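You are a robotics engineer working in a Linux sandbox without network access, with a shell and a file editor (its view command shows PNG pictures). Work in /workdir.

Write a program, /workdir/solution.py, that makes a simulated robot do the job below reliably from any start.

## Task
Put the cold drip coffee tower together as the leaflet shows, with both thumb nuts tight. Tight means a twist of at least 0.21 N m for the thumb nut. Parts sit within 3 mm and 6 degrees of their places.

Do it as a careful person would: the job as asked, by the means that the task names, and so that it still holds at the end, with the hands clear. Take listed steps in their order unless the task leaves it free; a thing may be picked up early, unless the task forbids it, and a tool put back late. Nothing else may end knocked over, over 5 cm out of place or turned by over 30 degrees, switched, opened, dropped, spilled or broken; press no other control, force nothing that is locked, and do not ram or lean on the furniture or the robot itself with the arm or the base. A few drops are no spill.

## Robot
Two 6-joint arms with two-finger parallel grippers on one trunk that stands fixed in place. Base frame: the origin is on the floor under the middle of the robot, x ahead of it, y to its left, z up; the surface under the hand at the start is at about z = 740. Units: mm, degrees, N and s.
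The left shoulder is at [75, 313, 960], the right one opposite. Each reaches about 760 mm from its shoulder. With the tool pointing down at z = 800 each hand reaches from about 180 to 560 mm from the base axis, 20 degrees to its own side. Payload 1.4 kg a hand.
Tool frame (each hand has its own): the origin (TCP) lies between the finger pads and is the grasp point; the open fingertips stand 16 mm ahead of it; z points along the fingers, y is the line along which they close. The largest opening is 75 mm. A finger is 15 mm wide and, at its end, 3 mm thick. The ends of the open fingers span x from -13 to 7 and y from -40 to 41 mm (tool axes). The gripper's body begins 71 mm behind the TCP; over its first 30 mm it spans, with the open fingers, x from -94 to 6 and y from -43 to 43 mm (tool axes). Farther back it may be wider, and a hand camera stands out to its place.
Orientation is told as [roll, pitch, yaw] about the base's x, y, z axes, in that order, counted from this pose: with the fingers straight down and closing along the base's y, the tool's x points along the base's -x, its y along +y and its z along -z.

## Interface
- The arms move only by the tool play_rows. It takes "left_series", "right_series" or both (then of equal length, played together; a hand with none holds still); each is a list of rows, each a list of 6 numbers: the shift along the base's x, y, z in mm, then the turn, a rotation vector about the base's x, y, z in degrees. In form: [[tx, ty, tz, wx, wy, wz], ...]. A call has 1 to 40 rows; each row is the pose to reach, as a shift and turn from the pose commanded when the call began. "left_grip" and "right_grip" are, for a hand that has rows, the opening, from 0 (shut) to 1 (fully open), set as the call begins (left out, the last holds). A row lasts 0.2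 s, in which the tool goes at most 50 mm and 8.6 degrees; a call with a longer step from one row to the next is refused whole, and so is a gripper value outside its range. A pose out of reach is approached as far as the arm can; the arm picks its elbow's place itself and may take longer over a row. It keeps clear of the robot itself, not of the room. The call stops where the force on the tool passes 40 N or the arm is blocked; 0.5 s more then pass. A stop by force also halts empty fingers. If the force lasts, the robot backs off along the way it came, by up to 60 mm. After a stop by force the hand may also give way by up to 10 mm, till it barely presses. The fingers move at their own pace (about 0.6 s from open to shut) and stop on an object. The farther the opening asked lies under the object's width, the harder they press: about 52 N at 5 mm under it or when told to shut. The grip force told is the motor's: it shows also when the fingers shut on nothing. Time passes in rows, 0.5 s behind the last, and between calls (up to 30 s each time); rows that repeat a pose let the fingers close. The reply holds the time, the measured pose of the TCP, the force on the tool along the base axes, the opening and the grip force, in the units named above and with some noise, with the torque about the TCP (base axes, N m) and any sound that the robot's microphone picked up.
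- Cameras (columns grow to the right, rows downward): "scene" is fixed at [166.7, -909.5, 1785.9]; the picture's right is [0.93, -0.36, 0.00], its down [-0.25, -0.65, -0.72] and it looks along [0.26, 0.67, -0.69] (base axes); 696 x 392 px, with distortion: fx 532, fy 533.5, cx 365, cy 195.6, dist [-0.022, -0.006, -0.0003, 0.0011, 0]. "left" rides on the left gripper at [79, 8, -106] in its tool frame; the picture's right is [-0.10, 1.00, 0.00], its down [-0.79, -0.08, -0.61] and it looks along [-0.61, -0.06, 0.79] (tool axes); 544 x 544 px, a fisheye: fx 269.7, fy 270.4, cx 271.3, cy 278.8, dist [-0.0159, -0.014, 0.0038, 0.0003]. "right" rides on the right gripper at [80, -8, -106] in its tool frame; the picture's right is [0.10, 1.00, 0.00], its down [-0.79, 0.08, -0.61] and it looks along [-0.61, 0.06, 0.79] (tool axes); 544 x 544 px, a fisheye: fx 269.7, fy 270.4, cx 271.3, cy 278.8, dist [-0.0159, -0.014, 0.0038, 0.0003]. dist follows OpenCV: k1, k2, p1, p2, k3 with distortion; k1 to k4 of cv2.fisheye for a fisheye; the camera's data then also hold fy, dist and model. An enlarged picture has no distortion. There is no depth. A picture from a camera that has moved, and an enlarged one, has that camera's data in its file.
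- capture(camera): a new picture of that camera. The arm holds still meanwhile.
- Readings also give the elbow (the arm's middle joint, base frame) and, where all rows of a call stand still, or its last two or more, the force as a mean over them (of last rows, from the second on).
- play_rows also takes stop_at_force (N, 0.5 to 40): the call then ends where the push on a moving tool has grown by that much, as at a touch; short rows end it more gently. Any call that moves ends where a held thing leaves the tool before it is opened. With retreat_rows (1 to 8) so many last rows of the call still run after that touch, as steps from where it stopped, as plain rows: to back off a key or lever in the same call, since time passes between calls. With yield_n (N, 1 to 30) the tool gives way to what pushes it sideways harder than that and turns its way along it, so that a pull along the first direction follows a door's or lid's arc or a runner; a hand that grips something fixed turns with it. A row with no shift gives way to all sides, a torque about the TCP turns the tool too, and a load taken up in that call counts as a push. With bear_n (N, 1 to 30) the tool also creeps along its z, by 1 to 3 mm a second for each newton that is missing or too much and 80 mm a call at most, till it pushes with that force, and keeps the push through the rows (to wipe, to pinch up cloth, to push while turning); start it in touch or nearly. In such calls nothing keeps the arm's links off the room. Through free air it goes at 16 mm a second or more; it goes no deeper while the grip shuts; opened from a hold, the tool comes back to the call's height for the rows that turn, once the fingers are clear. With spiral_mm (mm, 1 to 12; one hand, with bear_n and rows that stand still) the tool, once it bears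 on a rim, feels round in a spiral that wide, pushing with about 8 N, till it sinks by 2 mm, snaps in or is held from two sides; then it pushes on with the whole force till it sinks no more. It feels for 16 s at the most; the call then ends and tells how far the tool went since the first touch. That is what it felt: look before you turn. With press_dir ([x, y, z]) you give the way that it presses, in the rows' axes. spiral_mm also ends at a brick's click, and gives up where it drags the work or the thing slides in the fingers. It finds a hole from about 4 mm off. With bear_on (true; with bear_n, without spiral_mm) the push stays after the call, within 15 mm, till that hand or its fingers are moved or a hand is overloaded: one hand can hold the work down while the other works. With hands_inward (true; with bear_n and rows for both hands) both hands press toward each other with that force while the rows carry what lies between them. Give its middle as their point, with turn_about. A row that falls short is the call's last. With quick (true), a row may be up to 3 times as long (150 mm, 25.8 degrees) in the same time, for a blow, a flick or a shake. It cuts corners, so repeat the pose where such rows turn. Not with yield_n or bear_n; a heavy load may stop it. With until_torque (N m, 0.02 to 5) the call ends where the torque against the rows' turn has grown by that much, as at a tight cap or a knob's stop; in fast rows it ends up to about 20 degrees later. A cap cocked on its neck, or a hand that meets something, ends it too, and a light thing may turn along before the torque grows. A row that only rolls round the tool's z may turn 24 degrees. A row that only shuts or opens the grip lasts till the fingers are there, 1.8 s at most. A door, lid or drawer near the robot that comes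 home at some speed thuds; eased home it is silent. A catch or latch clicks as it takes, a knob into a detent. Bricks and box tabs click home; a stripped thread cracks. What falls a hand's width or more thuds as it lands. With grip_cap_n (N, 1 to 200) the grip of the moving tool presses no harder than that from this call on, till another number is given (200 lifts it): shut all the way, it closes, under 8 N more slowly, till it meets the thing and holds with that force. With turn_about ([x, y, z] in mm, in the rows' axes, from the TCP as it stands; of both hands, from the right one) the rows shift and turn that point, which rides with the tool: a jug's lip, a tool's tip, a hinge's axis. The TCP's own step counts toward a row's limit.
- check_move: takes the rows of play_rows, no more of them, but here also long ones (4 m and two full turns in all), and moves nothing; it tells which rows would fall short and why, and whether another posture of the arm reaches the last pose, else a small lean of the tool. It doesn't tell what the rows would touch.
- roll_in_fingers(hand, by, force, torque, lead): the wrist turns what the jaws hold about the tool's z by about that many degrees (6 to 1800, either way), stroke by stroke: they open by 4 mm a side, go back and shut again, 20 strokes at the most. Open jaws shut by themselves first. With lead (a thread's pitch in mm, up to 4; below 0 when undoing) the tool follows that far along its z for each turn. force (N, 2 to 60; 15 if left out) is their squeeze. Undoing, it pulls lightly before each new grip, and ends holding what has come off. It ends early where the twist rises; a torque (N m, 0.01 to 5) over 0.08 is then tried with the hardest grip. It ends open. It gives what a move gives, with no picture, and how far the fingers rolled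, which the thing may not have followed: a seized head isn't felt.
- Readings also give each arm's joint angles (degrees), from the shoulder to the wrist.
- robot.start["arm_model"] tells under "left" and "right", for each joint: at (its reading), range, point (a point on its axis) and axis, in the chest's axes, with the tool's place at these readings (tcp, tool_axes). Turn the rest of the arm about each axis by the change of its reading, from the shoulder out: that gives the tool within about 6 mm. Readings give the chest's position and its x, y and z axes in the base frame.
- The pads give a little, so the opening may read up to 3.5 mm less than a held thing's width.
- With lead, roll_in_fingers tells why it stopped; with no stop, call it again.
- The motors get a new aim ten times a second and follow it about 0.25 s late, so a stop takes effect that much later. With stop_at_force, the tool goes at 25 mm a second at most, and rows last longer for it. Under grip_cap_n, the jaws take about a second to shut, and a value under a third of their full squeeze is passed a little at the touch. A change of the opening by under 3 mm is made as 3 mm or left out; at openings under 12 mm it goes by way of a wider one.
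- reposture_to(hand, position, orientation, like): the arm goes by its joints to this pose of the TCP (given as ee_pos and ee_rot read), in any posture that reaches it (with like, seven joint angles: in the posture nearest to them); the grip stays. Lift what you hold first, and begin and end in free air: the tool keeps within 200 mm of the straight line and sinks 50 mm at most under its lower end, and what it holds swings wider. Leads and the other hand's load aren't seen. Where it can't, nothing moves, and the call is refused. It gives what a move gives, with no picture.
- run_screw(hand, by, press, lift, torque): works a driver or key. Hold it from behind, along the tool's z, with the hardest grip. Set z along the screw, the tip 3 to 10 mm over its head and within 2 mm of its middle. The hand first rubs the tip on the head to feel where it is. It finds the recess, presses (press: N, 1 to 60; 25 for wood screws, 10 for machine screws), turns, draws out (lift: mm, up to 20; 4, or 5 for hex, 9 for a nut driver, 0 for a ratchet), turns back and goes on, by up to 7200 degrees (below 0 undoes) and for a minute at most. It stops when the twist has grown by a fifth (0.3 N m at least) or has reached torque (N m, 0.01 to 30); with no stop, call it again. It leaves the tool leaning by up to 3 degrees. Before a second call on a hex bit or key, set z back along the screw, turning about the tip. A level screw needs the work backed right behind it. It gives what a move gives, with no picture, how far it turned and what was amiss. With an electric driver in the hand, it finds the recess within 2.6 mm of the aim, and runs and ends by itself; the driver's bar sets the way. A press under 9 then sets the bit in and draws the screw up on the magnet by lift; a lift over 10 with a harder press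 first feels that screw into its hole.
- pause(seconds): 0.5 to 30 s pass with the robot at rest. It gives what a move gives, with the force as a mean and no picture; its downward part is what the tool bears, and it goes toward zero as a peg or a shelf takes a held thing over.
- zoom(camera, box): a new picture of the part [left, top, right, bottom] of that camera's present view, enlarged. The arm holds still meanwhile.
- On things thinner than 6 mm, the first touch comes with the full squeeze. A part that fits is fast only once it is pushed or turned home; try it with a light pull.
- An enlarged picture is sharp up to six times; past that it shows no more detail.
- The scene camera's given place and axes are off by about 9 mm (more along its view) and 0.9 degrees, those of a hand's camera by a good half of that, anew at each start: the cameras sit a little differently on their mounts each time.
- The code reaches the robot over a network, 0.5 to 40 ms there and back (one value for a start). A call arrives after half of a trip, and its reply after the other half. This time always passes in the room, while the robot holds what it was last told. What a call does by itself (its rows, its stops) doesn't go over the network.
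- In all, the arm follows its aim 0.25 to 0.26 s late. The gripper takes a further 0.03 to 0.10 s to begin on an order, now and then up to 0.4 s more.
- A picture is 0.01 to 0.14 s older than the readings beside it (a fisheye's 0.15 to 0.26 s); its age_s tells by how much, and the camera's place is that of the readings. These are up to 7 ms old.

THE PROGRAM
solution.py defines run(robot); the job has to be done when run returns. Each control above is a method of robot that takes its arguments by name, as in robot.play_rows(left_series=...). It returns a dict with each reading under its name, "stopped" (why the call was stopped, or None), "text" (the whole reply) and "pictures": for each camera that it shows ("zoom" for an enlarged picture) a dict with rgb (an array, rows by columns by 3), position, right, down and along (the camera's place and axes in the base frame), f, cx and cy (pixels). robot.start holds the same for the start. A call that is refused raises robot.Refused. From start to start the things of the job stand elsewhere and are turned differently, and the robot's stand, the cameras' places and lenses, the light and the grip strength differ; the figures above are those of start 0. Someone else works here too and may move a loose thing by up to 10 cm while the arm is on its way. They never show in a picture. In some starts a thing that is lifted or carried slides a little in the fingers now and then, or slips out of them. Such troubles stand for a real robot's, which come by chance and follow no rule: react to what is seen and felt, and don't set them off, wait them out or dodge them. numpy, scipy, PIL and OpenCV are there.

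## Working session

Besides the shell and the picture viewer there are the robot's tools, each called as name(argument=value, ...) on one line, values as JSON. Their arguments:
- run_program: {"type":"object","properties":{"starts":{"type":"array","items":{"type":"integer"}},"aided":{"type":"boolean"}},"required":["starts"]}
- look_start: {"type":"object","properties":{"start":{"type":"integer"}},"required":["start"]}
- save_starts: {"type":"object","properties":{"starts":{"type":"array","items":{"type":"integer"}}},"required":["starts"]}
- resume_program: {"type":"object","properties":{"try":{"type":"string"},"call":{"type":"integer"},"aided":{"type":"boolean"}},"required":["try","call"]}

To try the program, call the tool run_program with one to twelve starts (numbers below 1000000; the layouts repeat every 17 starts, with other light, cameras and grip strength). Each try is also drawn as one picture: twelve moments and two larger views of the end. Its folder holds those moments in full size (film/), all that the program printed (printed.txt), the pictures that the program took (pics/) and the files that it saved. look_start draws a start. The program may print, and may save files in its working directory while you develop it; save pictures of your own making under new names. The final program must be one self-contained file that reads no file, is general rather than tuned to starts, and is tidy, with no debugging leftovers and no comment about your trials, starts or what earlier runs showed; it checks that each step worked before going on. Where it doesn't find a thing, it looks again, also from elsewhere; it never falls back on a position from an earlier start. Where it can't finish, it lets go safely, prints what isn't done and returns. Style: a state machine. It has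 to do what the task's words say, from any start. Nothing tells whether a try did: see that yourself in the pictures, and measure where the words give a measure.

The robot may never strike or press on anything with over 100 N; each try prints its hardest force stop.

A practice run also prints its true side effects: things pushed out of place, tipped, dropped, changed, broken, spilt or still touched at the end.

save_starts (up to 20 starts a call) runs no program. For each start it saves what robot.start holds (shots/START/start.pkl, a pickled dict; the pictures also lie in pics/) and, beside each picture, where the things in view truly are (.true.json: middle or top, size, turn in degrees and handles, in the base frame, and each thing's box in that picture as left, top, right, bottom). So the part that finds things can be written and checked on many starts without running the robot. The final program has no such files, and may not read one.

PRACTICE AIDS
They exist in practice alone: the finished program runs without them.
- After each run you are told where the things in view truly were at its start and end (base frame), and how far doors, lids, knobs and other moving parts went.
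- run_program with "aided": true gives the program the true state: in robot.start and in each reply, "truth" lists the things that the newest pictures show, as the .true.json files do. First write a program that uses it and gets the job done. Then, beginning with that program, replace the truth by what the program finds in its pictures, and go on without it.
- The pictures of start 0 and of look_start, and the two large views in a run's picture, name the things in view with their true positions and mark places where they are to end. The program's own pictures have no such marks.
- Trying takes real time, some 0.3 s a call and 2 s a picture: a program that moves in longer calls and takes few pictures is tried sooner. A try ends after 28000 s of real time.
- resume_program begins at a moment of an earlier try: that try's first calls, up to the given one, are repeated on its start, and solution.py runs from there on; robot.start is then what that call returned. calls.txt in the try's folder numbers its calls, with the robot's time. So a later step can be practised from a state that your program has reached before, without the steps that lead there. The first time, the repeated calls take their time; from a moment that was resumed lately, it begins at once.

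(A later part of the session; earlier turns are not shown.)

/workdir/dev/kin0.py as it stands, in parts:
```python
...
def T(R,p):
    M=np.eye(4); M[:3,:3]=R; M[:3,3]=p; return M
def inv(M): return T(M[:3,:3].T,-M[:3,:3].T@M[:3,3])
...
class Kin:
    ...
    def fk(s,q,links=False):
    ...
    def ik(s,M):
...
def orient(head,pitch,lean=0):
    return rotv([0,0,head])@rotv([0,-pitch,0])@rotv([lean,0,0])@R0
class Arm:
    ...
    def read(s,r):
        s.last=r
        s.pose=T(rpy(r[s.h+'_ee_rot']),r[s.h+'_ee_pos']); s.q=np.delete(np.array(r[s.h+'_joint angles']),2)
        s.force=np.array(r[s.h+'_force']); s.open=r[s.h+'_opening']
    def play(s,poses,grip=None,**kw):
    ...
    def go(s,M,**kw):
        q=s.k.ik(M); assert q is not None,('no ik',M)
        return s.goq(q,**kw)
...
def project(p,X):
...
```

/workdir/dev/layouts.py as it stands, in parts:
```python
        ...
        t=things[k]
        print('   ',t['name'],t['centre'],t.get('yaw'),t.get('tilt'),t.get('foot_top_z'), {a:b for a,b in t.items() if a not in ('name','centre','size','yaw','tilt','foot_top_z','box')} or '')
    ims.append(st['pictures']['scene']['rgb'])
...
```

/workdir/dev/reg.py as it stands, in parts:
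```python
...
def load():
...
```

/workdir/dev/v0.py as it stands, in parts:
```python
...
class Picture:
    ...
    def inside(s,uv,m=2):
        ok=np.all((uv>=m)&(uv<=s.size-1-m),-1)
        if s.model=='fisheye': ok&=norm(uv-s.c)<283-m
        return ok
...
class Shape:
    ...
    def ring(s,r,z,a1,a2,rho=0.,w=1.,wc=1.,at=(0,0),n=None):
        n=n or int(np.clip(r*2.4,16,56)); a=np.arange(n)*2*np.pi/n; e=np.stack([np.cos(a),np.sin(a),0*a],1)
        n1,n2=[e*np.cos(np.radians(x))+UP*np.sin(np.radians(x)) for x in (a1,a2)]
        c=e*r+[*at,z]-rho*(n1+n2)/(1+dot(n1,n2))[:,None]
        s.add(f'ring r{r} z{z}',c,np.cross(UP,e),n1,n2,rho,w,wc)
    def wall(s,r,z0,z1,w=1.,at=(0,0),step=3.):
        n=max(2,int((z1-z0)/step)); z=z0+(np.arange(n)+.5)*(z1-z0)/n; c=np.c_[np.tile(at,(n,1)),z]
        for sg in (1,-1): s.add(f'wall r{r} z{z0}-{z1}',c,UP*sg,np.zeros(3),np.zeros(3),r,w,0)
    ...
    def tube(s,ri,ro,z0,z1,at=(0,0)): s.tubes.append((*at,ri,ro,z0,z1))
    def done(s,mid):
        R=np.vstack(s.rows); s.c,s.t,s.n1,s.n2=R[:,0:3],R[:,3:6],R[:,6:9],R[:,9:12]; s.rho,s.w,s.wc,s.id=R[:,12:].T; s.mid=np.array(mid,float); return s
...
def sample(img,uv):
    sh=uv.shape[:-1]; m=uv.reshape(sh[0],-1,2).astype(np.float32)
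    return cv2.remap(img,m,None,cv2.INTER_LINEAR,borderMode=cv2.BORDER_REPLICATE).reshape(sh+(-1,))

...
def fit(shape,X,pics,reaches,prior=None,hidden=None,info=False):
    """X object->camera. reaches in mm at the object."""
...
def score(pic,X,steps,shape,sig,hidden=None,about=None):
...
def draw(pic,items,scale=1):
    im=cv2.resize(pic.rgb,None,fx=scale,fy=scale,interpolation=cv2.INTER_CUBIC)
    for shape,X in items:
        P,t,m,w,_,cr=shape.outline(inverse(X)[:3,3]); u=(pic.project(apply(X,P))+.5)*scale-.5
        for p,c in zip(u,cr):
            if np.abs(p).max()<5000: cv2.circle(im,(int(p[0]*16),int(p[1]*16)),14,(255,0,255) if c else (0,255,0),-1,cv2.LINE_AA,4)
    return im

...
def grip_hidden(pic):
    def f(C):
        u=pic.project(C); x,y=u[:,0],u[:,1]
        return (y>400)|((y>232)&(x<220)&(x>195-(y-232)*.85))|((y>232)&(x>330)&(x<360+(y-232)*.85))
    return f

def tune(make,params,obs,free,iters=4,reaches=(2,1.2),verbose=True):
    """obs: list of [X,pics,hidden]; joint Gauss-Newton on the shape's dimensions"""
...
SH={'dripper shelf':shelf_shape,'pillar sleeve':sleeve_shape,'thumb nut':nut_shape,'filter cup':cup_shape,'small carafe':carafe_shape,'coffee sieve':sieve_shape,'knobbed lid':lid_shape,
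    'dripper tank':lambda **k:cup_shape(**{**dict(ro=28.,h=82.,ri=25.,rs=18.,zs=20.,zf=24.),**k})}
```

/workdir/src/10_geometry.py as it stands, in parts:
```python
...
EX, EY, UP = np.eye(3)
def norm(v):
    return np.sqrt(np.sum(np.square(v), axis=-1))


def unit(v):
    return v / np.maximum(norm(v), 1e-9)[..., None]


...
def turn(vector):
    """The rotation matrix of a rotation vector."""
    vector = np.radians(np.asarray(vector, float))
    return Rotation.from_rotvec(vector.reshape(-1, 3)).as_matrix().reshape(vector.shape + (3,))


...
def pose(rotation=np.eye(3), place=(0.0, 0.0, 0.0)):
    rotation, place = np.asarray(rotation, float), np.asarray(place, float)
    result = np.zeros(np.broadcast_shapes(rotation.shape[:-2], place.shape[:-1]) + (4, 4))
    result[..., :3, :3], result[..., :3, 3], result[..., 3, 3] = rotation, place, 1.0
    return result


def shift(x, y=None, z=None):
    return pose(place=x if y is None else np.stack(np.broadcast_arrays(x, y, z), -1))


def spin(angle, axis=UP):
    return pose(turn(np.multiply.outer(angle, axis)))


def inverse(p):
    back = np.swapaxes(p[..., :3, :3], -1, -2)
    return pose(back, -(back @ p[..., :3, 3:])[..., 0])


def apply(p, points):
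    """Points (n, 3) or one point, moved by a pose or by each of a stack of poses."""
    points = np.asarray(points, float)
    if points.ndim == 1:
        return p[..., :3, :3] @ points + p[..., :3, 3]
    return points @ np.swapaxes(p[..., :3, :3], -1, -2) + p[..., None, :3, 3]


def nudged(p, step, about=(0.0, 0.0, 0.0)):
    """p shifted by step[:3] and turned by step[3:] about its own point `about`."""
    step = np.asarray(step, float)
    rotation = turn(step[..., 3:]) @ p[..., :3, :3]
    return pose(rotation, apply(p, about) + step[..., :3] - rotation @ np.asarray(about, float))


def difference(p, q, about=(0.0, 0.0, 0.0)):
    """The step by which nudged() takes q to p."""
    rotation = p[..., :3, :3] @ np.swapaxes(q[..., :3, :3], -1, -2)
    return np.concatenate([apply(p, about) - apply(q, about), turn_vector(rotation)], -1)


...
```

```bash
cd /workdir && cat > dev/reg2.py <<'EOF'
exec(open('dev/reg.py').read().split("if __name__")[0])
def analyse(O,mid=np.array([0,0,60.]),floor=(.2,.2,.5,.08,.08,.08),show=('offs+tau+dir',)):
  for key,obs in O.items():
    for name,use in [('offs',[0]),('offs+tau',[0,1]),('offs+dir',[0,3]),('offs+tau+dir',[0,1,3]),('offs+tau+dir+sign',[0,1,2,3]),('offs+tau+dir+gain',[0,1,3,4])]:
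        x=np.zeros(9+6*len(use)); pr=np.r_[[4,4,4,.5,.5,.5],[3,3,1],np.concatenate([[[3]*6,[1]*6,[.5]*6,[.5]*6,[.5]*6][u] for u in use])]
        for it in range(4):
            H=np.diag(1/pr**2); g=-x/pr**2; R=[]
            for o in obs:
                ft=np.array([np.ones(6),o['tau'],np.tanh(o['tau']/.05),o['dir'],(o['q']-[0,20,100,30,90,0])/50])[use]
                def f(y): return difference(inverse(o['k'].fk(o['q']+y[9:])@nudged(o['mount'],y[:6]))@nudged(o['Xb'],[y[6],y[7],0,0,0,y[8]]),o['X'],mid)
                y=np.r_[x[:9],(x[9:].reshape(-1,6)*ft).sum(0)]; r=f(y); J=np.stack([(f(y+e*.01)-r)*100 for e in np.eye(15)],1)
                J=np.hstack([J[:,:9]]+[J[:,9:]*a for a in ft]); W=np.linalg.inv(np.linalg.inv(o['H'])*9+np.diag(np.square(floor)))
                W=W/(1+r@W@r/12) if it else W
                H+=J.T@W@J; g-=J.T@W@r; R.append(r)
            x+=np.linalg.solve(H,g)
        print(key[0][4:],key[1],f'{name:18s}',np.median(np.abs(R),0)*1.48)
        if name in show: print(x[:9]); print(x[9:].reshape(-1,6))
if __name__=='__main__': analyse(load())
EOF
time python3 dev/reg2.py
```

```text
start13 left offs               [1.47 1.92 2.64 0.62 0.3  0.35]
start13 left offs+tau           [1.38 1.68 2.54 0.53 0.38 0.42]
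start13 left offs+dir           [1.26 2.16 1.86 0.62 0.3  0.37]
start13 left offs+tau+dir       [0.72 2.17 1.98 0.57 0.28 0.32]
[ 6.68 -0.83 -4.7  -1.54 -0.69  0.08 -5.79  3.07  1.5 ]
[[-1.08  0.75 -3.23  4.48 -0.1  -1.26]
 [-0.   -0.    0.47 -0.58  0.38  0.  ]
 [-0.24 -0.05 -0.04 -0.15 -0.11 -0.19]]
start13 left offs+tau+dir+sign  [0.63 2.04 2.47 0.55 0.23 0.28]
start13 left offs+tau+dir+gain  [0.72 2.15 1.71 0.51 0.27 0.34]
start13 right offs               [0.94 1.69 2.08 0.33 0.33 0.25]
start13 right offs+tau           [0.88 1.49 1.85 0.3  0.33 0.26]
start13 right offs+dir           [1.09 1.29 1.52 0.35 0.27 0.19]
start13 right offs+tau+dir       [1.09 1.36 1.76 0.34 0.26 0.24]
[ 2.91  5.25 -8.54  0.96 -0.19 -0.17  5.2   2.55  0.35]
[[ 0.12  0.24 -0.91 -1.12 -0.31  0.6 ]
 [-0.    0.01  0.09 -0.09  0.36 -0.  ]
 [-0.13  0.02 -0.02 -0.08 -0.07 -0.14]]
start13 right offs+tau+dir+sign  [0.93 1.44 1.67 0.35 0.23 0.21]
start13 right offs+tau+dir+gain  [1.09 1.21 1.88 0.36 0.28 0.22]
start30 left offs               [1.81 1.64 2.64 0.71 0.29 0.32]
start30 left offs+tau           [1.63 1.87 2.25 0.7  0.32 0.31]
start30 left offs+dir           [0.94 1.86 2.58 0.65 0.34 0.29]
start30 left offs+tau+dir       [0.95 1.81 2.55 0.65 0.3  0.25]
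[-4.37  1.74  1.64 -0.45 -0.87 -0.02 -7.53  4.97  1.23]
[[-0.89  1.09 -1.58  4.05  0.19 -1.13]
 [-0.   -0.01  0.15 -0.16 -0.32 -0.  ]
 [-0.2  -0.05 -0.06 -0.05 -0.09 -0.1 ]]
start30 left offs+tau+dir+sign  [1.11 1.71 2.24 0.69 0.35 0.24]
start30 left offs+tau+dir+gain  [0.97 1.48 2.2  0.57 0.29 0.32]
start30 right offs               [1.1  1.31 1.84 0.37 0.31 0.21]
start30 right offs+tau           [1.18 1.4  1.98 0.44 0.3  0.22]
start30 right offs+dir           [0.84 1.35 1.75 0.4  0.23 0.26]
start30 right offs+tau+dir       [0.83 1.17 1.5  0.35 0.25 0.27]
[ 0.59  3.89 -2.24  0.02 -0.41 -0.13  5.62  3.15  0.1 ]
[[-0.06 -0.17 -0.53 -1.29 -0.39 -0.25]
 [ 0.    0.04  0.04  0.19  0.22  0.  ]
 [-0.13 -0.05 -0.   -0.05 -0.07 -0.25]]
start30 right offs+tau+dir+sign  [0.82 1.45 1.63 0.3  0.21 0.21]
start30 right offs+tau+dir+gain  [0.64 1.16 1.49 0.38 0.23 0.26]
start4 left offs               [0.86 1.43 2.4  0.35 0.25 0.2 ]
start4 left offs+tau           [0.79 1.34 2.22 0.32 0.24 0.15]
start4 left offs+dir           [0.77 1.01 2.61 0.4  0.24 0.23]
start4 left offs+tau+dir       [0.56 1.05 2.63 0.37 0.23 0.24]
[ 2.56  0.37 -5.97 -0.89 -0.41 -0.06  4.35 -3.26  1.09]
[[-1.12 -0.34 -0.78 -1.02 -2.69  2.56]
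 [-0.    0.04  0.22 -0.03 -0.01  0.  ]
 [-0.16 -0.02  0.02 -0.02 -0.07 -0.2 ]]
start4 left offs+tau+dir+sign  [0.66 1.08 2.51 0.34 0.22 0.25]
start4 left offs+tau+dir+gain  [0.7  1.11 2.26 0.27 0.22 0.17]
start4 right offs               [2.05 1.24 1.96 0.48 0.46 0.22]
start4 right offs+tau           [1.98 1.77 1.74 0.46 0.35 0.3 ]
start4 right offs+dir           [1.64 0.68 1.41 0.45 0.38 0.32]
start4 right offs+tau+dir       [1.51 0.96 1.64 0.29 0.35 0.27]
[ 1.66 -2.57 -6.67 -0.56 -0.71  0.17 -5.29 -3.58 -0.99]
[[-1.98  0.03 -0.92  3.42 -2.64  3.46]
 [ 0.    0.04  0.2   0.22  0.2   0.  ]
 [-0.19 -0.06 -0.1  -0.16 -0.17 -0.18]]
start4 right offs+tau+dir+sign  [1.14 1.07 1.7  0.28 0.33 0.24]
start4 right offs+tau+dir+gain  [1.03 0.93 1.34 0.4  0.42 0.3 ]
real	0m16.308s
user	0m16.062s
sys	0m0.348s
```

```bash
cd /workdir && cp dev/kin0.py solution.py && cat >> solution.py <<'EOF'
LOG=[]
def zoom_at(robot,cam,p,X,half):
    u=project(p,X)[0]; d=np.linalg.norm(np.array(X)-p['position']); h=max(half/d*p['f'],30)
    H,W=p['rgb'].shape[:2]
    box=[int(np.clip(u[0]-h,0,W)),int(np.clip(u[1]-h,0,H)),int(np.clip(u[0]+h,0,W)),int(np.clip(u[1]+h,0,H))]
    return robot.zoom(camera=cam,box=box)['pictures']['zoom']
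def run(robot):
    A={h:Arm(robot,h) for h in ['left','right']}; L,R=A['left'],A['right']
    def shot(a,tag,targets,boxes=()):
        pic=robot.capture(camera=a.h)['pictures'][a.h]
        pics=[pic]+[zoom_at(robot,a.h,pic,X,hf) for X,hf in targets]+[robot.zoom(camera=a.h,box=b)['pictures']['zoom'] for b in boxes]
        LOG.append(dict(tag=tag,hand=a.h,pose=a.pose,poses={h:x.pose for h,x in A.items()},open={h:x.open for h,x in A.items()},pics=pics))
    park={h:T(orient(a.k.sg*40,10),[250,480*a.k.sg,980]) for h,a in A.items()}
    for h,a in A.items(): a.go(park[h])
    for h,a in A.items():
        for g in (1,.6,.25,0,1):
            a.play([a.cmd]*5,grip=g); w=8+g*68
            shot(a,'fingers',[],[[int(271-w-35),225,int(271-w+45),305],[int(271+w-45),225,int(271+w+35),305]])
    cup=([601,-392,776],55); lid=([518,-402,763],55); sv=([560,-300,772],50); car=([510,-235,781],60); nut=([493,-295,756],35); tank=([620,-88,768],75)
    for hd,p,pos,tg in [(0,20,[500,-370,900],[cup,lid,sv,nut]),(0,45,[540,-380,880],[cup,sv]),(30,50,[470,-450,860],[cup,lid,sv,car]),(10,50,[520,-470,830],[cup,lid]),
                        (-20,40,[530,-290,880],[cup,lid,sv]),(20,30,[480,-280,890],[car,nut,sv]),(40,45,[590,-170,880],[tank]),(10,40,[590,-200,880],[tank,sv])]:
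        R.go(T(orient(hd,p),pos)); shot(R,'parts',tg)
    R.go(T(orient(0,30),[400,-300,950]))
    sh=[([507,211,760],110),([601,226,760],110),([517,140,760],40),([497,282,760],40),([507,211,760],45),([601,226,760],45)]
    for hd,p,pos,tg in [(0,10,[500,220,890],sh),(0,35,[500,260,880],sh),(-40,30,[480,280,890],sh),(-60,45,[600,30,860],[tank]),(-30,45,[440,110,860],[([453,126,756],35)])]:
        L.go(T(orient(hd,p),pos)); shot(L,'parts',tg)
    L.go(T(orient(0,30),[380,200,950]))
    bs=[([470,-62,760],130),([478,9,950],45),([462,-133,950],45),([478,9,770],55),([462,-133,770],55),([470,-62,760],60)]
    for a,hd,p,pos in [(L,-20,45,[350,0,980]),(L,-50,45,[390,70,990]),(L,-30,55,[350,0,860]),(L,-45,20,[380,60,1000])]:
        a.go(T(orient(hd,p),pos)); shot(a,'base',bs)
    L.go(T(orient(-20,30),[300,200,1000]))
    for a,hd,p,pos in [(R,20,45,[350,-110,980]),(R,50,45,[390,-200,990]),(R,20,55,[350,-120,860])]:
        a.go(T(orient(hd,p),pos)); shot(a,'base',bs)
    R.go(T(orient(75,60),[330,-130,1090]))
    for hd,p,ln,g in [(0,0,0,1),(0,0,0,0),(-90,0,0,1),(-90,0,0,0),(80,0,0,1),(0,50,0,1),(-80,60,0,1)]:
        L.go(T(orient(hd,p,ln),[330,120,900]),grip=g); M=L.pose
        shot(R,'gripper',[((M@[-20,0,-70,1])[:3],160),((M@[-20,0,-30,1])[:3],80)])
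        c=robot.start['pictures']['scene']; LOG[-1]['scene']=zoom_at(robot,'scene',c,(M@[-20,0,-100,1])[:3],190)
    pickle.dump(dict(log=LOG,truth=robot.start['truth']),open('log.pkl','wb'))
EOF
cat > dev/t.py <<'EOF'
exec(open('dev/kin0.py').read())
import re
src=open('solution.py').read()
for h,l in [('right',[(0,20,[500,-370,900]),(0,45,[540,-380,880]),(30,50,[470,-450,860]),(10,50,[520,-470,830]),(-20,40,[530,-290,880]),(20,30,[480,-280,890]),(40,45,[590,-170,880]),(10,40,[590,-200,880]),(20,45,[350,-110,980]),(50,45,[390,-200,990]),(20,55,[350,-120,860]),(75,60,[330,-130,1090])]),
 ('left',[(0,10,[500,220,890]),(0,35,[500,260,880]),(-40,30,[480,280,890]),(-60,45,[600,30,860]),(-30,45,[440,110,860]),(-20,45,[350,0,980]),(-50,45,[390,70,990]),(-30,55,[350,0,860]),(-45,20,[380,60,1000]),(0,0,[330,120,900]),(-90,0,[330,120,900]),(80,0,[330,120,900]),(-80,60,[330,120,900])])]:
    for hd,p,pos in l:
        q=Kin(h).ik(T(orient(hd,p),pos))
        if q is None: print(h,hd,p,pos)
EOF
python3 dev/t.py
```

```text
(no output)
```

run_program(starts=[13], aided=true)

```text
start 13: the program ran to its end; ended at 147 s after 205 calls; force stops 0; side effects: none; picture: runs/005_start13/film.png
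truly, at the start (base frame, mm): dripper base middle [470.0, -62.0, 853.0], turned 83.0 degrees; pillar sleeve middle [397.0, 264.0, 791.0], turned -81.0 degrees; pillar sleeve middle [420.0, -370.0, 791.0], turned -90.0 degrees; dripper shelf middle [601.0, 226.0, 754.0], turned -79.0 degrees; pillar sleeve middle [408.0, 195.0, 791.0], turned -81.0 degrees; pillar sleeve middle [420.0, -300.0, 791.0], turned -90.0 degrees; dripper shelf middle [507.0, 211.0, 754.0], turned -82.0 degrees; small carafe middle [510.0, -235.0, 781.0], turned -90.0 degrees; filter cup middle [601.0, -392.0, 776.0], turned 25.0 degrees; coffee sieve middle [560.0, -300.0, 772.0], turned -90.0 degrees; dripper tank middle [620.0, -88.0, 768.0], turned 152.0 degrees; knobbed lid middle [518.0, -402.0, 763.0], turned 101.0 degrees; thumb nut middle [453.0, 126.0, 756.0], turned 144.0 degrees; thumb nut middle [493.0, -295.0, 756.0], turned -34.0 degrees; dripper cup board middle [520.0, -300.0, 753.0], turned -90.0 degrees; dripper frame board middle [507.0, 211.0, 753.0], turned -81.0 degrees
truly, at the end (base frame, mm): dripper base middle [470.0, -62.0, 853.0], turned 83.0 degrees; pillar sleeve middle [397.0, 264.0, 791.0], turned -81.0 degrees; pillar sleeve middle [420.0, -370.0, 791.0], turned -90.0 degrees; dripper shelf middle [601.0, 226.0, 754.0], turned -79.0 degrees; pillar sleeve middle [408.0, 195.0, 791.0], turned -81.0 degrees; pillar sleeve middle [420.0, -300.0, 791.0], turned -90.0 degrees; dripper shelf middle [507.0, 211.0, 754.0], turned -82.0 degrees; small carafe middle [510.0, -235.0, 781.0], turned -90.0 degrees; filter cup middle [601.0, -392.0, 776.0], turned 25.0 degrees; coffee sieve middle [560.0, -300.0, 772.0], turned -90.0 degrees; dripper tank middle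 [620.0, -88.0, 768.0], turned 152.0 degrees; knobbed lid middle [518.0, -402.0, 763.0], turned 101.0 degrees; thumb nut middle [453.0, 126.0, 756.0], turned 144.0 degrees; thumb nut middle [493.0, -295.0, 756.0], turned -34.0 degrees; dripper frame board middle [507.0, 211.0, 753.0], turned -81.0 degrees; dripper cup board middle [520.0, -300.0, 753.0], turned -90.0 degrees
```

```bash
cd /workdir && cat > dev/t.py <<'EOF'
exec(open('dev/v0.py').read())
D=pickle.load(open('runs/005_start13/log.pkl','rb'))
G=[e for e in D['log'] if e['tag']=='gripper']
ims=[e['pics'][1]['rgb'][::-1,::-1] for e in G]+[D['log'][0]['pics'][0]['rgb'][::-1,::-1]]
br=lambda x:(255*(x/255.)**.55).astype(np.uint8)
ims=[cv2.resize(br(i),(440,440)) for i in ims]
Image.fromarray(np.vstack([np.hstack(ims[:4]),np.hstack(ims[4:])])).save('dev/m.png')
EOF
python3 dev/t.py
```

```text
(no output)
```

View /workdir/dev/m.png

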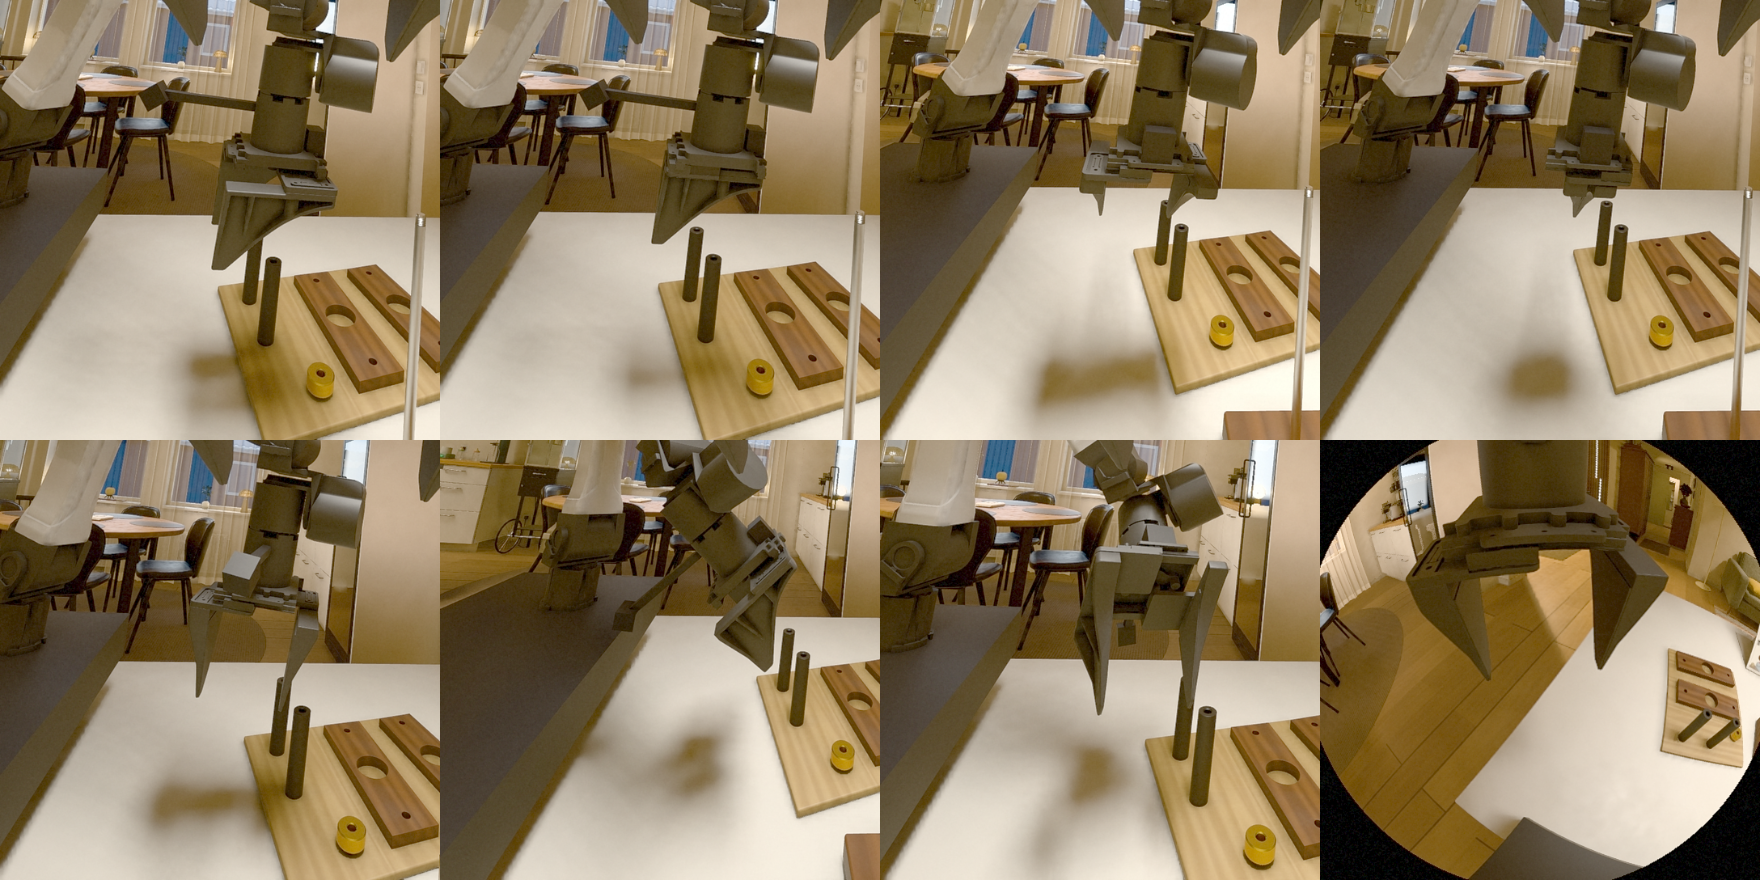

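```bash
cd /workdir && cat > dev/t.py <<'EOF'
exec(open('dev/v0.py').read())
D=pickle.load(open('runs/005_start13/log.pkl','rb')); OBS={}
TR={}
for t in D['truth']:
    if t['name'] in SH:
        X=shift([*t['centre'][:2],t['foot_top_z'][0]])@spin(t['yaw'])
        if 'tank' in t['name']: X=None
        TR.setdefault(t['name'],[]).append(X)
for ie,e in enumerate(D['log']):
    if e['tag']!='parts': continue
    pics=[Picture(p) for p in e['pics']]; p=pics[0]; hid=grip_hidden(p); Wi=inverse(p.told)
    g=np.array([[0,0,0,a,b,0] for a in np.arange(-7,7.1,.35) for b in np.arange(-7,7.1,.35)]); tot=0
    vis=[(n,X) for n in TR for X in TR[n] if X is not None and (lambda C:(p.inside(p.project(C),20)&~hid(C)&(norm(C)<400)).all())(apply(Wi@X,[[0,0,0],[0,0,30.]]))]
    for n,X in vis: tot=tot+score(p,Wi@X,g,SH[n](),1.5,hid,about=inverse(Wi@X)[:3,3])[1]
    if not vis: continue
    Wi=pose(turn(g[np.argmax(tot),3:]))@Wi
    for n,X in vis:
        S=SH[n](); X=Wi@X; C=apply(X,S.c)
        zs=[z for z in pics[1:] if z.inside(z.project(C)).mean()>.9]
        if not zs: continue
        z=max(zs,key=lambda z:z.f[0])
        g2=np.array([[a,b,c,0,0,0] for a in np.arange(-8,8.1,.7) for b in np.arange(-8,8.1,.7) for c in (-8,0,8)])
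        Xs,sc=score(z,X,g2,S,3.,hid)
        X,q,_=max((fit(S,Xs[i],pics[1:],[4,3,2,1.5,1],hidden=hid,prior=(Xs[i],np.diag([.02,.02,.02,.3,.3,.3]))) for i in np.argsort(-sc)[:5]),key=lambda r:r[1])
        OBS.setdefault(n,[]).append((ie,pics.index(z),X,q))
pickle.dump(OBS,open('dev/obs.pkl','wb'))
for k,v in OBS.items(): print(k,len(v),np.array([x[3] for x in v]))
def profile(pic,X,r=32,z0=-4,z1=70,k=6):
    V=inverse(X)[:3,3]; e=unit(np.cross(UP,V)); 
    rr,zz=np.meshgrid(np.arange(-r,r,1/k),np.arange(z1,z0,-1/k))
    return sample(pic.rgb,pic.project(apply(X,(rr[...,None]*e+zz[...,None]*UP).reshape(-1,3))).reshape(rr.shape+(2,)))
ims=[]
for n in ['filter cup','knobbed lid','coffee sieve','small carafe','thumb nut']:
    for ie,iz,X,q in (sorted(OBS[n],key=lambda o:np.abs(unit(inverse(o[2])[:3,3])[2]))[0],max(OBS[n],key=lambda o:np.abs(unit(inverse(o[2])[:3,3])[2]))):
        p=Picture(D['log'][ie]['pics'][iz]); im=draw(p,[(SH[n](),X)],2); u=p.project(apply(X,SH[n]().c))*2; c=(u.min(0)+u.max(0))/2; h=(u.max(0)-u.min(0)).max()*.58
        ims.append(cv2.resize(cv2.getRectSubPix(im,(int(2*h),int(2*h)),tuple(c)),(350,350),interpolation=cv2.INTER_AREA)[::-1,::-1])
Image.fromarray(np.vstack([np.hstack(ims[::2]),np.hstack(ims[1::2])])).save('dev/m.png')
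EOF
python3 dev/t.py
```

```text
filter cup 5 [0.54 0.58 0.49 0.57 0.47]
coffee sieve 7 [0.52 0.59 0.59 0.63 0.53 0.54 0.51]
knobbed lid 4 [0.61 0.54 0.55 0.64]
thumb nut 7 [0.52 0.48 0.5  0.62 0.35 0.55 0.6 ]
small carafe 2 [0.48 0.68]
pillar sleeve 4 [0.81 0.85 0.89 0.74]
dripper shelf 6 [0.72 0.71 0.76 0.71 0.74 0.7 ]
```

View /workdir/dev/m.png

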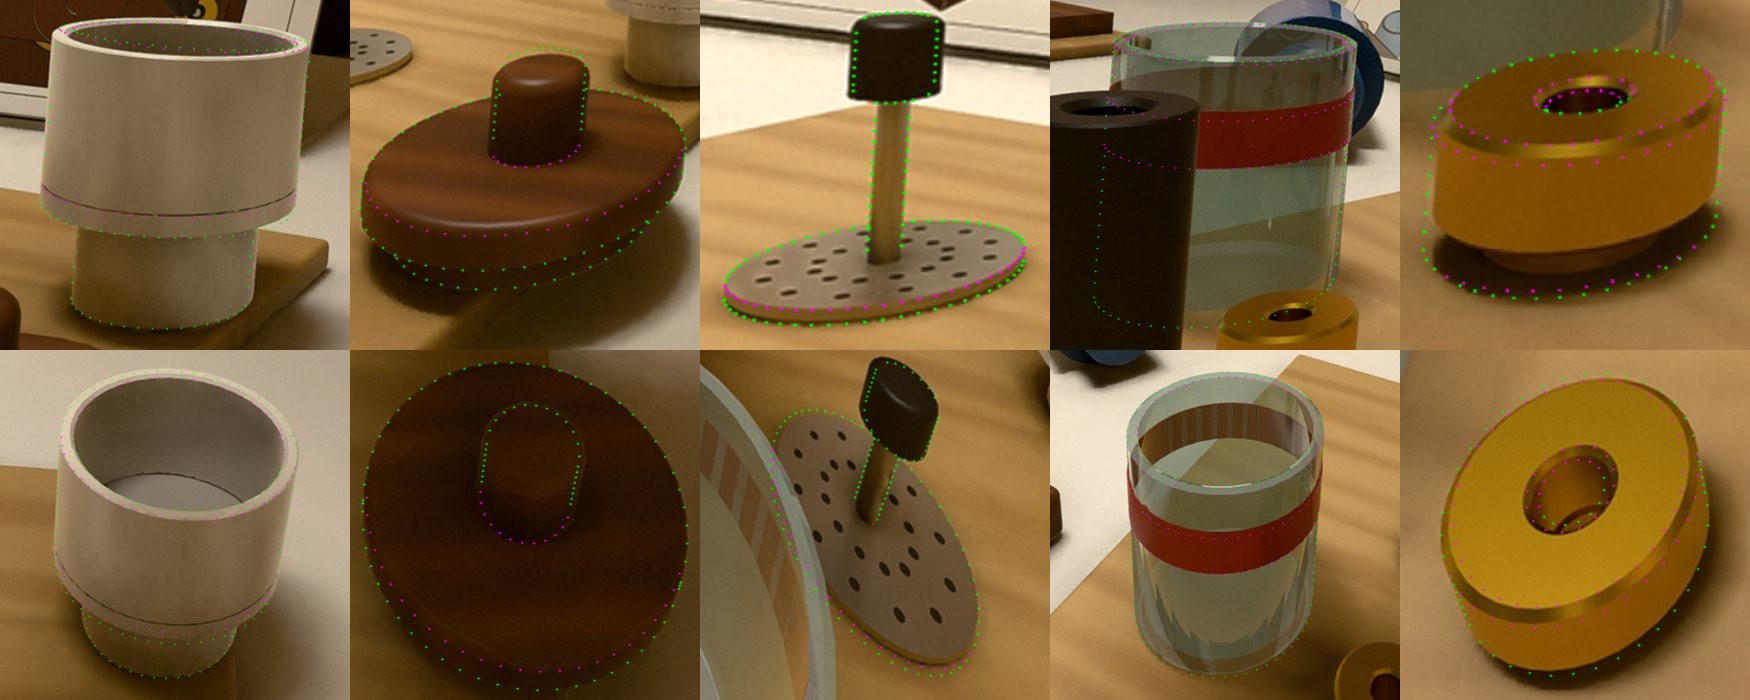

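```bash
cd /workdir && cat >> dev/v0.py <<'EOF'
def nut_shape(ri=4.2,rc=5.,ch=1.,zh=4.,rh=9.):
    s=Shape(); s.wall(14,6,14.5,1,step=1.5); s.tube(0,14,zh+.7,15); s.tube(4,13,zh,16); s.tube(4,rh,0,zh); s.wall(rh,.5,3.5,.5,step=1)
    s.ring(14,16-ch,0,45,0,1,.5,n=36); s.ring(14-ch,16,45,90,0,1,.5,n=36); s.ring(14,zh+ch,-45,0,0,1,.5,n=36); s.ring(14-ch,zh,-90,-45,0,1,.5,n=36)
    s.ring(ri,16-.8,135,180,0,.5,.5,n=16); s.ring(rc,16,90,135,0,.5,.5,n=16); s.ring(rh,0,-90,0,.3,.5,.5,n=28)
    return s.done([0,0,8])
SH['thumb nut']=nut_shape
def crops(items,size=350):
    ims=[]
    for p,S,X in items:
        im=draw(p,[(S,X)],2); u=p.project(apply(X,S.c))*2; c=(u.min(0)+u.max(0))/2; h=(u.max(0)-u.min(0)).max()*.58
        ims.append(cv2.resize(cv2.getRectSubPix(im,(int(2*h),int(2*h)),tuple(c)),(size,size),interpolation=cv2.INTER_AREA)[::-1,::-1])
    return ims
EOF
sed -i 's/^def profile.*/raise SystemExit/; /^    V=inverse(X)\[:3,3\]; e=unit/,$d' dev/t.py && python3 dev/t.py && cat > dev/t2.py <<'EOF'
exec(open('dev/v0.py').read())
D=pickle.load(open('runs/005_start13/log.pkl','rb')); OBS=pickle.load(open('dev/obs.pkl','rb')); items=[]
for n,P in {'filter cup':dict(ri=23.,rs=18.,zs=19.,zf=23.,rho=.6),'knobbed lid':dict(rp=24.,zp=5.,zd=13.,rk=8.7,rho=2.,rhok=3.),'coffee sieve':dict(td=2.,rs=2.5,rk=7.,zk=33.,rho=2.),
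  'small carafe':dict(ri=25.,b0=40.,b1=52.,rb=28.3),'thumb nut':dict(ri=4.2,rc=5.,ch=1.,zh=4.,rh=9.),'pillar sleeve':dict(ri=4.6,rc=5.8,rho=.6),'dripper shelf':dict(rx=72.,rs=4.6,rc=19.,rho=1.)}.items():
    obs=[]
    for ie,iz,X,q in OBS[n]:
        pics=[Picture(p) for p in D['log'][ie]['pics']]; obs.append([X,pics[1:],grip_hidden(pics[0]),pics[iz]])
    print(n); P=tune(SH[n],P,obs,list(P),14,(1.5,.8))
    if 'shelf' in n:
        for o in obs: tune(SH[n],P,[o],['rx','rs','rc'],1,(1.5,.8))
    obs.sort(key=lambda o:abs(unit(inverse(o[0])[:3,3])[2]))
    if 'sleeve' not in n: items+=[(o[3],SH[n](**P),o[0]) for o in (obs[0],obs[-2])]
ims=crops(items,300)
Image.fromarray(np.vstack([np.hstack(ims[::2]),np.hstack(ims[1::2])])).save('dev/m.png')
EOF
python3 dev/t2.py
```

```text
filter cup 5 [0.54 0.58 0.49 0.57 0.47]
coffee sieve 7 [0.52 0.59 0.59 0.63 0.53 0.54 0.51]
knobbed lid 4 [0.61 0.54 0.55 0.64]
thumb nut 7 [0.82 0.73 0.76 0.66 0.36 0.76 0.81]
small carafe 2 [0.48 0.68]
pillar sleeve 4 [0.81 0.85 0.89 0.74]
dripper shelf 6 [0.72 0.71 0.76 0.71 0.74 0.7 ]
filter cup
0.524 {'ri': 22.9, 'rs': 18.01, 'zs': 19.11, 'zf': 23.06, 'rho': 0.61}
0.552 {'ri': 23.0, 'rs': 17.62, 'zs': 19.9, 'zf': 23.93, 'rho': 0.46}
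knobbed lid
0.655 {'rp': 24.25, 'zp': 4.79, 'zd': 12.78, 'rk': 8.83, 'rho': 1.78, 'rhok': 4.0}
0.718 {'rp': 24.54, 'zp': 3.85, 'zd': 12.01, 'rk': 9.0, 'rho': 1.52, 'rhok': 6.77}
coffee sieve
0.793 {'td': 2.12, 'rs': 2.47, 'rk': 6.92, 'zk': 33.23, 'rho': 1.7}
0.853 {'td': 3.14, 'rs': 2.47, 'rk': 6.95, 'zk': 33.84, 'rho': 1.1}
small carafe
0.575 {'ri': 24.82, 'b0': 40.03, 'b1': 52.03, 'rb': 28.28}
0.589 {'ri': 24.67, 'b0': 39.99, 'b1': 51.62, 'rb': 28.26}
thumb nut
0.701 {'ri': 4.31, 'rc': 5.17, 'ch': 1.01, 'zh': 3.92, 'rh': 9.21}
0.721 {'ri': 4.35, 'rc': 5.17, 'ch': 1.01, 'zh': 3.94, 'rh': 9.2}
pillar sleeve
0.823 {'ri': 4.36, 'rc': 5.26, 'rho': 0.77}
0.84 {'ri': 4.2, 'rc': 5.26, 'rho': 1.37}
dripper shelf
0.725 {'rx': 71.98, 'rs': 4.59, 'rc': 19.2, 'rho': 0.77}
0.827 {'rx': 72.04, 'rs': 4.6, 'rc': 19.58, 'rho': 0.29}
0.782 {'rx': 72.53, 'rs': 3.97, 'rc': 19.61, 'rho': 0.29}
0.789 {'rx': 72.02, 'rs': 4.65, 'rc': 19.61, 'rho': 0.29}
0.855 {'rx': 71.98, 'rs': 4.41, 'rc': 19.55, 'rho': 0.29}
0.835 {'rx': 72.04, 'rs': 4.62, 'rc': 19.61, 'rho': 0.29}
0.867 {'rx': 72.06, 'rs': 4.49, 'rc': 19.57, 'rho': 0.29}
0.831 {'rx': 72.07, 'rs': 4.65, 'rc': 19.54, 'rho': 0.29}
```

View /workdir/dev/m.png

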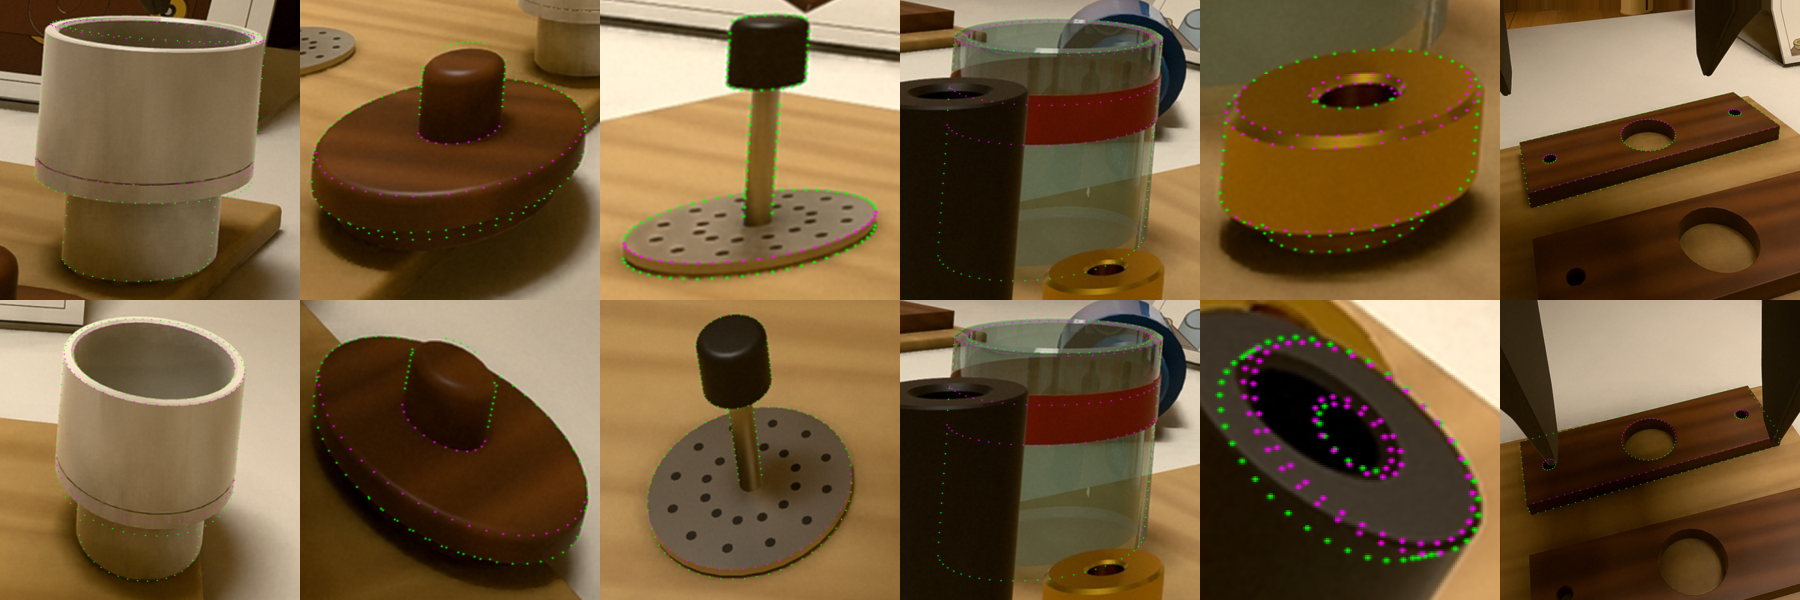

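```bash
cd /workdir && cat >> dev/v0.py <<'EOF'
def base_shape(h=20,rx=72,rr=4,ri=29.5,ro=34,rh=6,rho=1.5,rt=3.3,wb=0,lx=100,ly=55):
    s=Shape(); s.box(lx,ly,0,h,rho,wb,.3)
    for x in (-rx,rx):
        s.wall(rr,24,216,1,(x,0),4); s.tube(0,rr,h,225,(x,0)); s.ring(rt,226,0,90,1.,2,0,(x,0),12)
    s.ring(ro,h+rh,0,90,0,.7,.7,n=56); s.ring(ri,h+rh,90,180,0,.7,.7,n=56); s.tube(ri,ro,h,h+rh); s.ring(ro,h,-1,1,0,0,.5,n=56); s.ring(ri,h,179,181,0,0,.5,n=56)
    return s.done([0,0,60])
EOF
cat > dev/t2.py <<'EOF'
exec(open('dev/v0.py').read())
D=pickle.load(open('runs/005_start13/log.pkl','rb')); obs=[]; B=base_shape(19,72,4,29.3,34.3,7,wb=.2)
for e in D['log']:
    if e['tag']!='base': continue
    pics=[Picture(p) for p in e['pics']]; p=pics[0]; X=inverse(p.told)@shift(470,-62,740)@spin(83); hid=grip_hidden(p)
    g=np.array([[0,0,0,a,b,c] for a in np.arange(-9,9.1,.75) for b in np.arange(-9,9.1,.75) for c in (-6,-3,0,3,6)])
    Xs,sc=score(p,X,g,B,2.,hid,about=inverse(X)[:3,3])
    X=max((fit(B,Xs[i],[p],[12,8,5,3,2],hidden=hid) for i in np.argsort(-sc)[:4]),key=lambda r:r[1])[0]
    obs.append([fit(B,X,pics,[4,3,2],hidden=hid)[0],pics,hid])
P=tune(base_shape,dict(h=19.,rr=4,ri=29.3,ro=34.3,rh=7,rho=1.5,rt=3.3),obs,['h','rr','ri','ro','rh','rho','rt'],14,(2,1))
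P=tune(base_shape,dict(P,lx=100,ly=55),obs,['h','rr','ri','ro','rh','lx','ly'],10,(2,1))
B=base_shape(**P,wb=.01)
ims=[draw(obs[i][1][j],[(B,obs[i][0])])[::-1,::-1] for i,j in [(2,6),(2,4),(0,2)]]
# tank
S=SH['dripper tank'](); tob=[]
for e in D['log']:
    if e['tag']!='parts': continue
    pics=[Picture(p) for p in e['pics']]; z=pics[1]; blue=(z.rgb[...,2].astype(int)>z.rgb[...,0]+25)
    if blue.mean()<.05: continue
    best=[]
    ray=z.ray(np.argwhere(blue).mean(0)[::-1]); d=norm(z.told[:3,3]-[620,-88,768])
    for yaw in range(0,360,20):
        X=inverse(z.told)@spin(yaw)@spin(90,EY); X[:3,3]=0; X[:3,3]=ray*d-apply(X,S.mid); best.append(fit(S,X,[z],[12,8,5,3,2,1]))
    X,q,_=max(best,key=lambda r:r[1]); print(q,(z.told@X)[:3,2]); tob.append([X,[z],None])
P=tune(SH['dripper tank'],dict(ri=25.,rs=18.,zs=20.,zf=24.,rho=.6),tob,['ri','rs','zs','zf','rho'],12,(2,1))
ims2=crops([(o[1][0],SH['dripper tank'](**P),o[0]) for o in tob],544)
Image.fromarray(np.vstack([np.hstack(ims),np.hstack(ims2[:3])])).save('dev/m.png')
EOF
python3 dev/t2.py
```

```text
0.629 {'h': 19.68, 'rr': 4.01, 'ri': 29.29, 'ro': 34.31, 'rh': 7.02, 'rho': 1.84, 'rt': 3.55}
0.703 {'h': 21.87, 'rr': 3.98, 'ri': 29.04, 'ro': 34.49, 'rh': 6.85, 'rho': 3.23, 'rt': 3.26}
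0.703 {'h': 22.02, 'rr': 3.98, 'ri': 29.02, 'ro': 34.5, 'rh': 6.84, 'rho': 3.23, 'rt': 3.26, 'lx': 99.89, 'ly': 54.98}
0.705 {'h': 22.17, 'rr': 3.98, 'ri': 28.98, 'ro': 34.57, 'rh': 6.84, 'rho': 3.23, 'rt': 3.26, 'lx': 99.81, 'ly': 54.94}
0.2446894785037563 [-0.49 -0.85 -0.19]
0.23889981301052143 [-0.07  0.86 -0.51]
0.23892443640058264 [-0.98  0.06 -0.21]
0.2886652808315741 [ 0.86 -0.2  -0.47]
0.2542531895388788 [ 0.6   0.76 -0.25]
0.29262687930143916 [-0.99 -0.08 -0.07]
0.21137079340659634 [-0.94 -0.34 -0.04]
0.257 {'ri': 24.86, 'rs': 18.06, 'zs': 19.94, 'zf': 23.94, 'rho': 0.44}
0.298 {'ri': 24.4, 'rs': 18.23, 'zs': 19.56, 'zf': 23.31, 'rho': -0.09}
```

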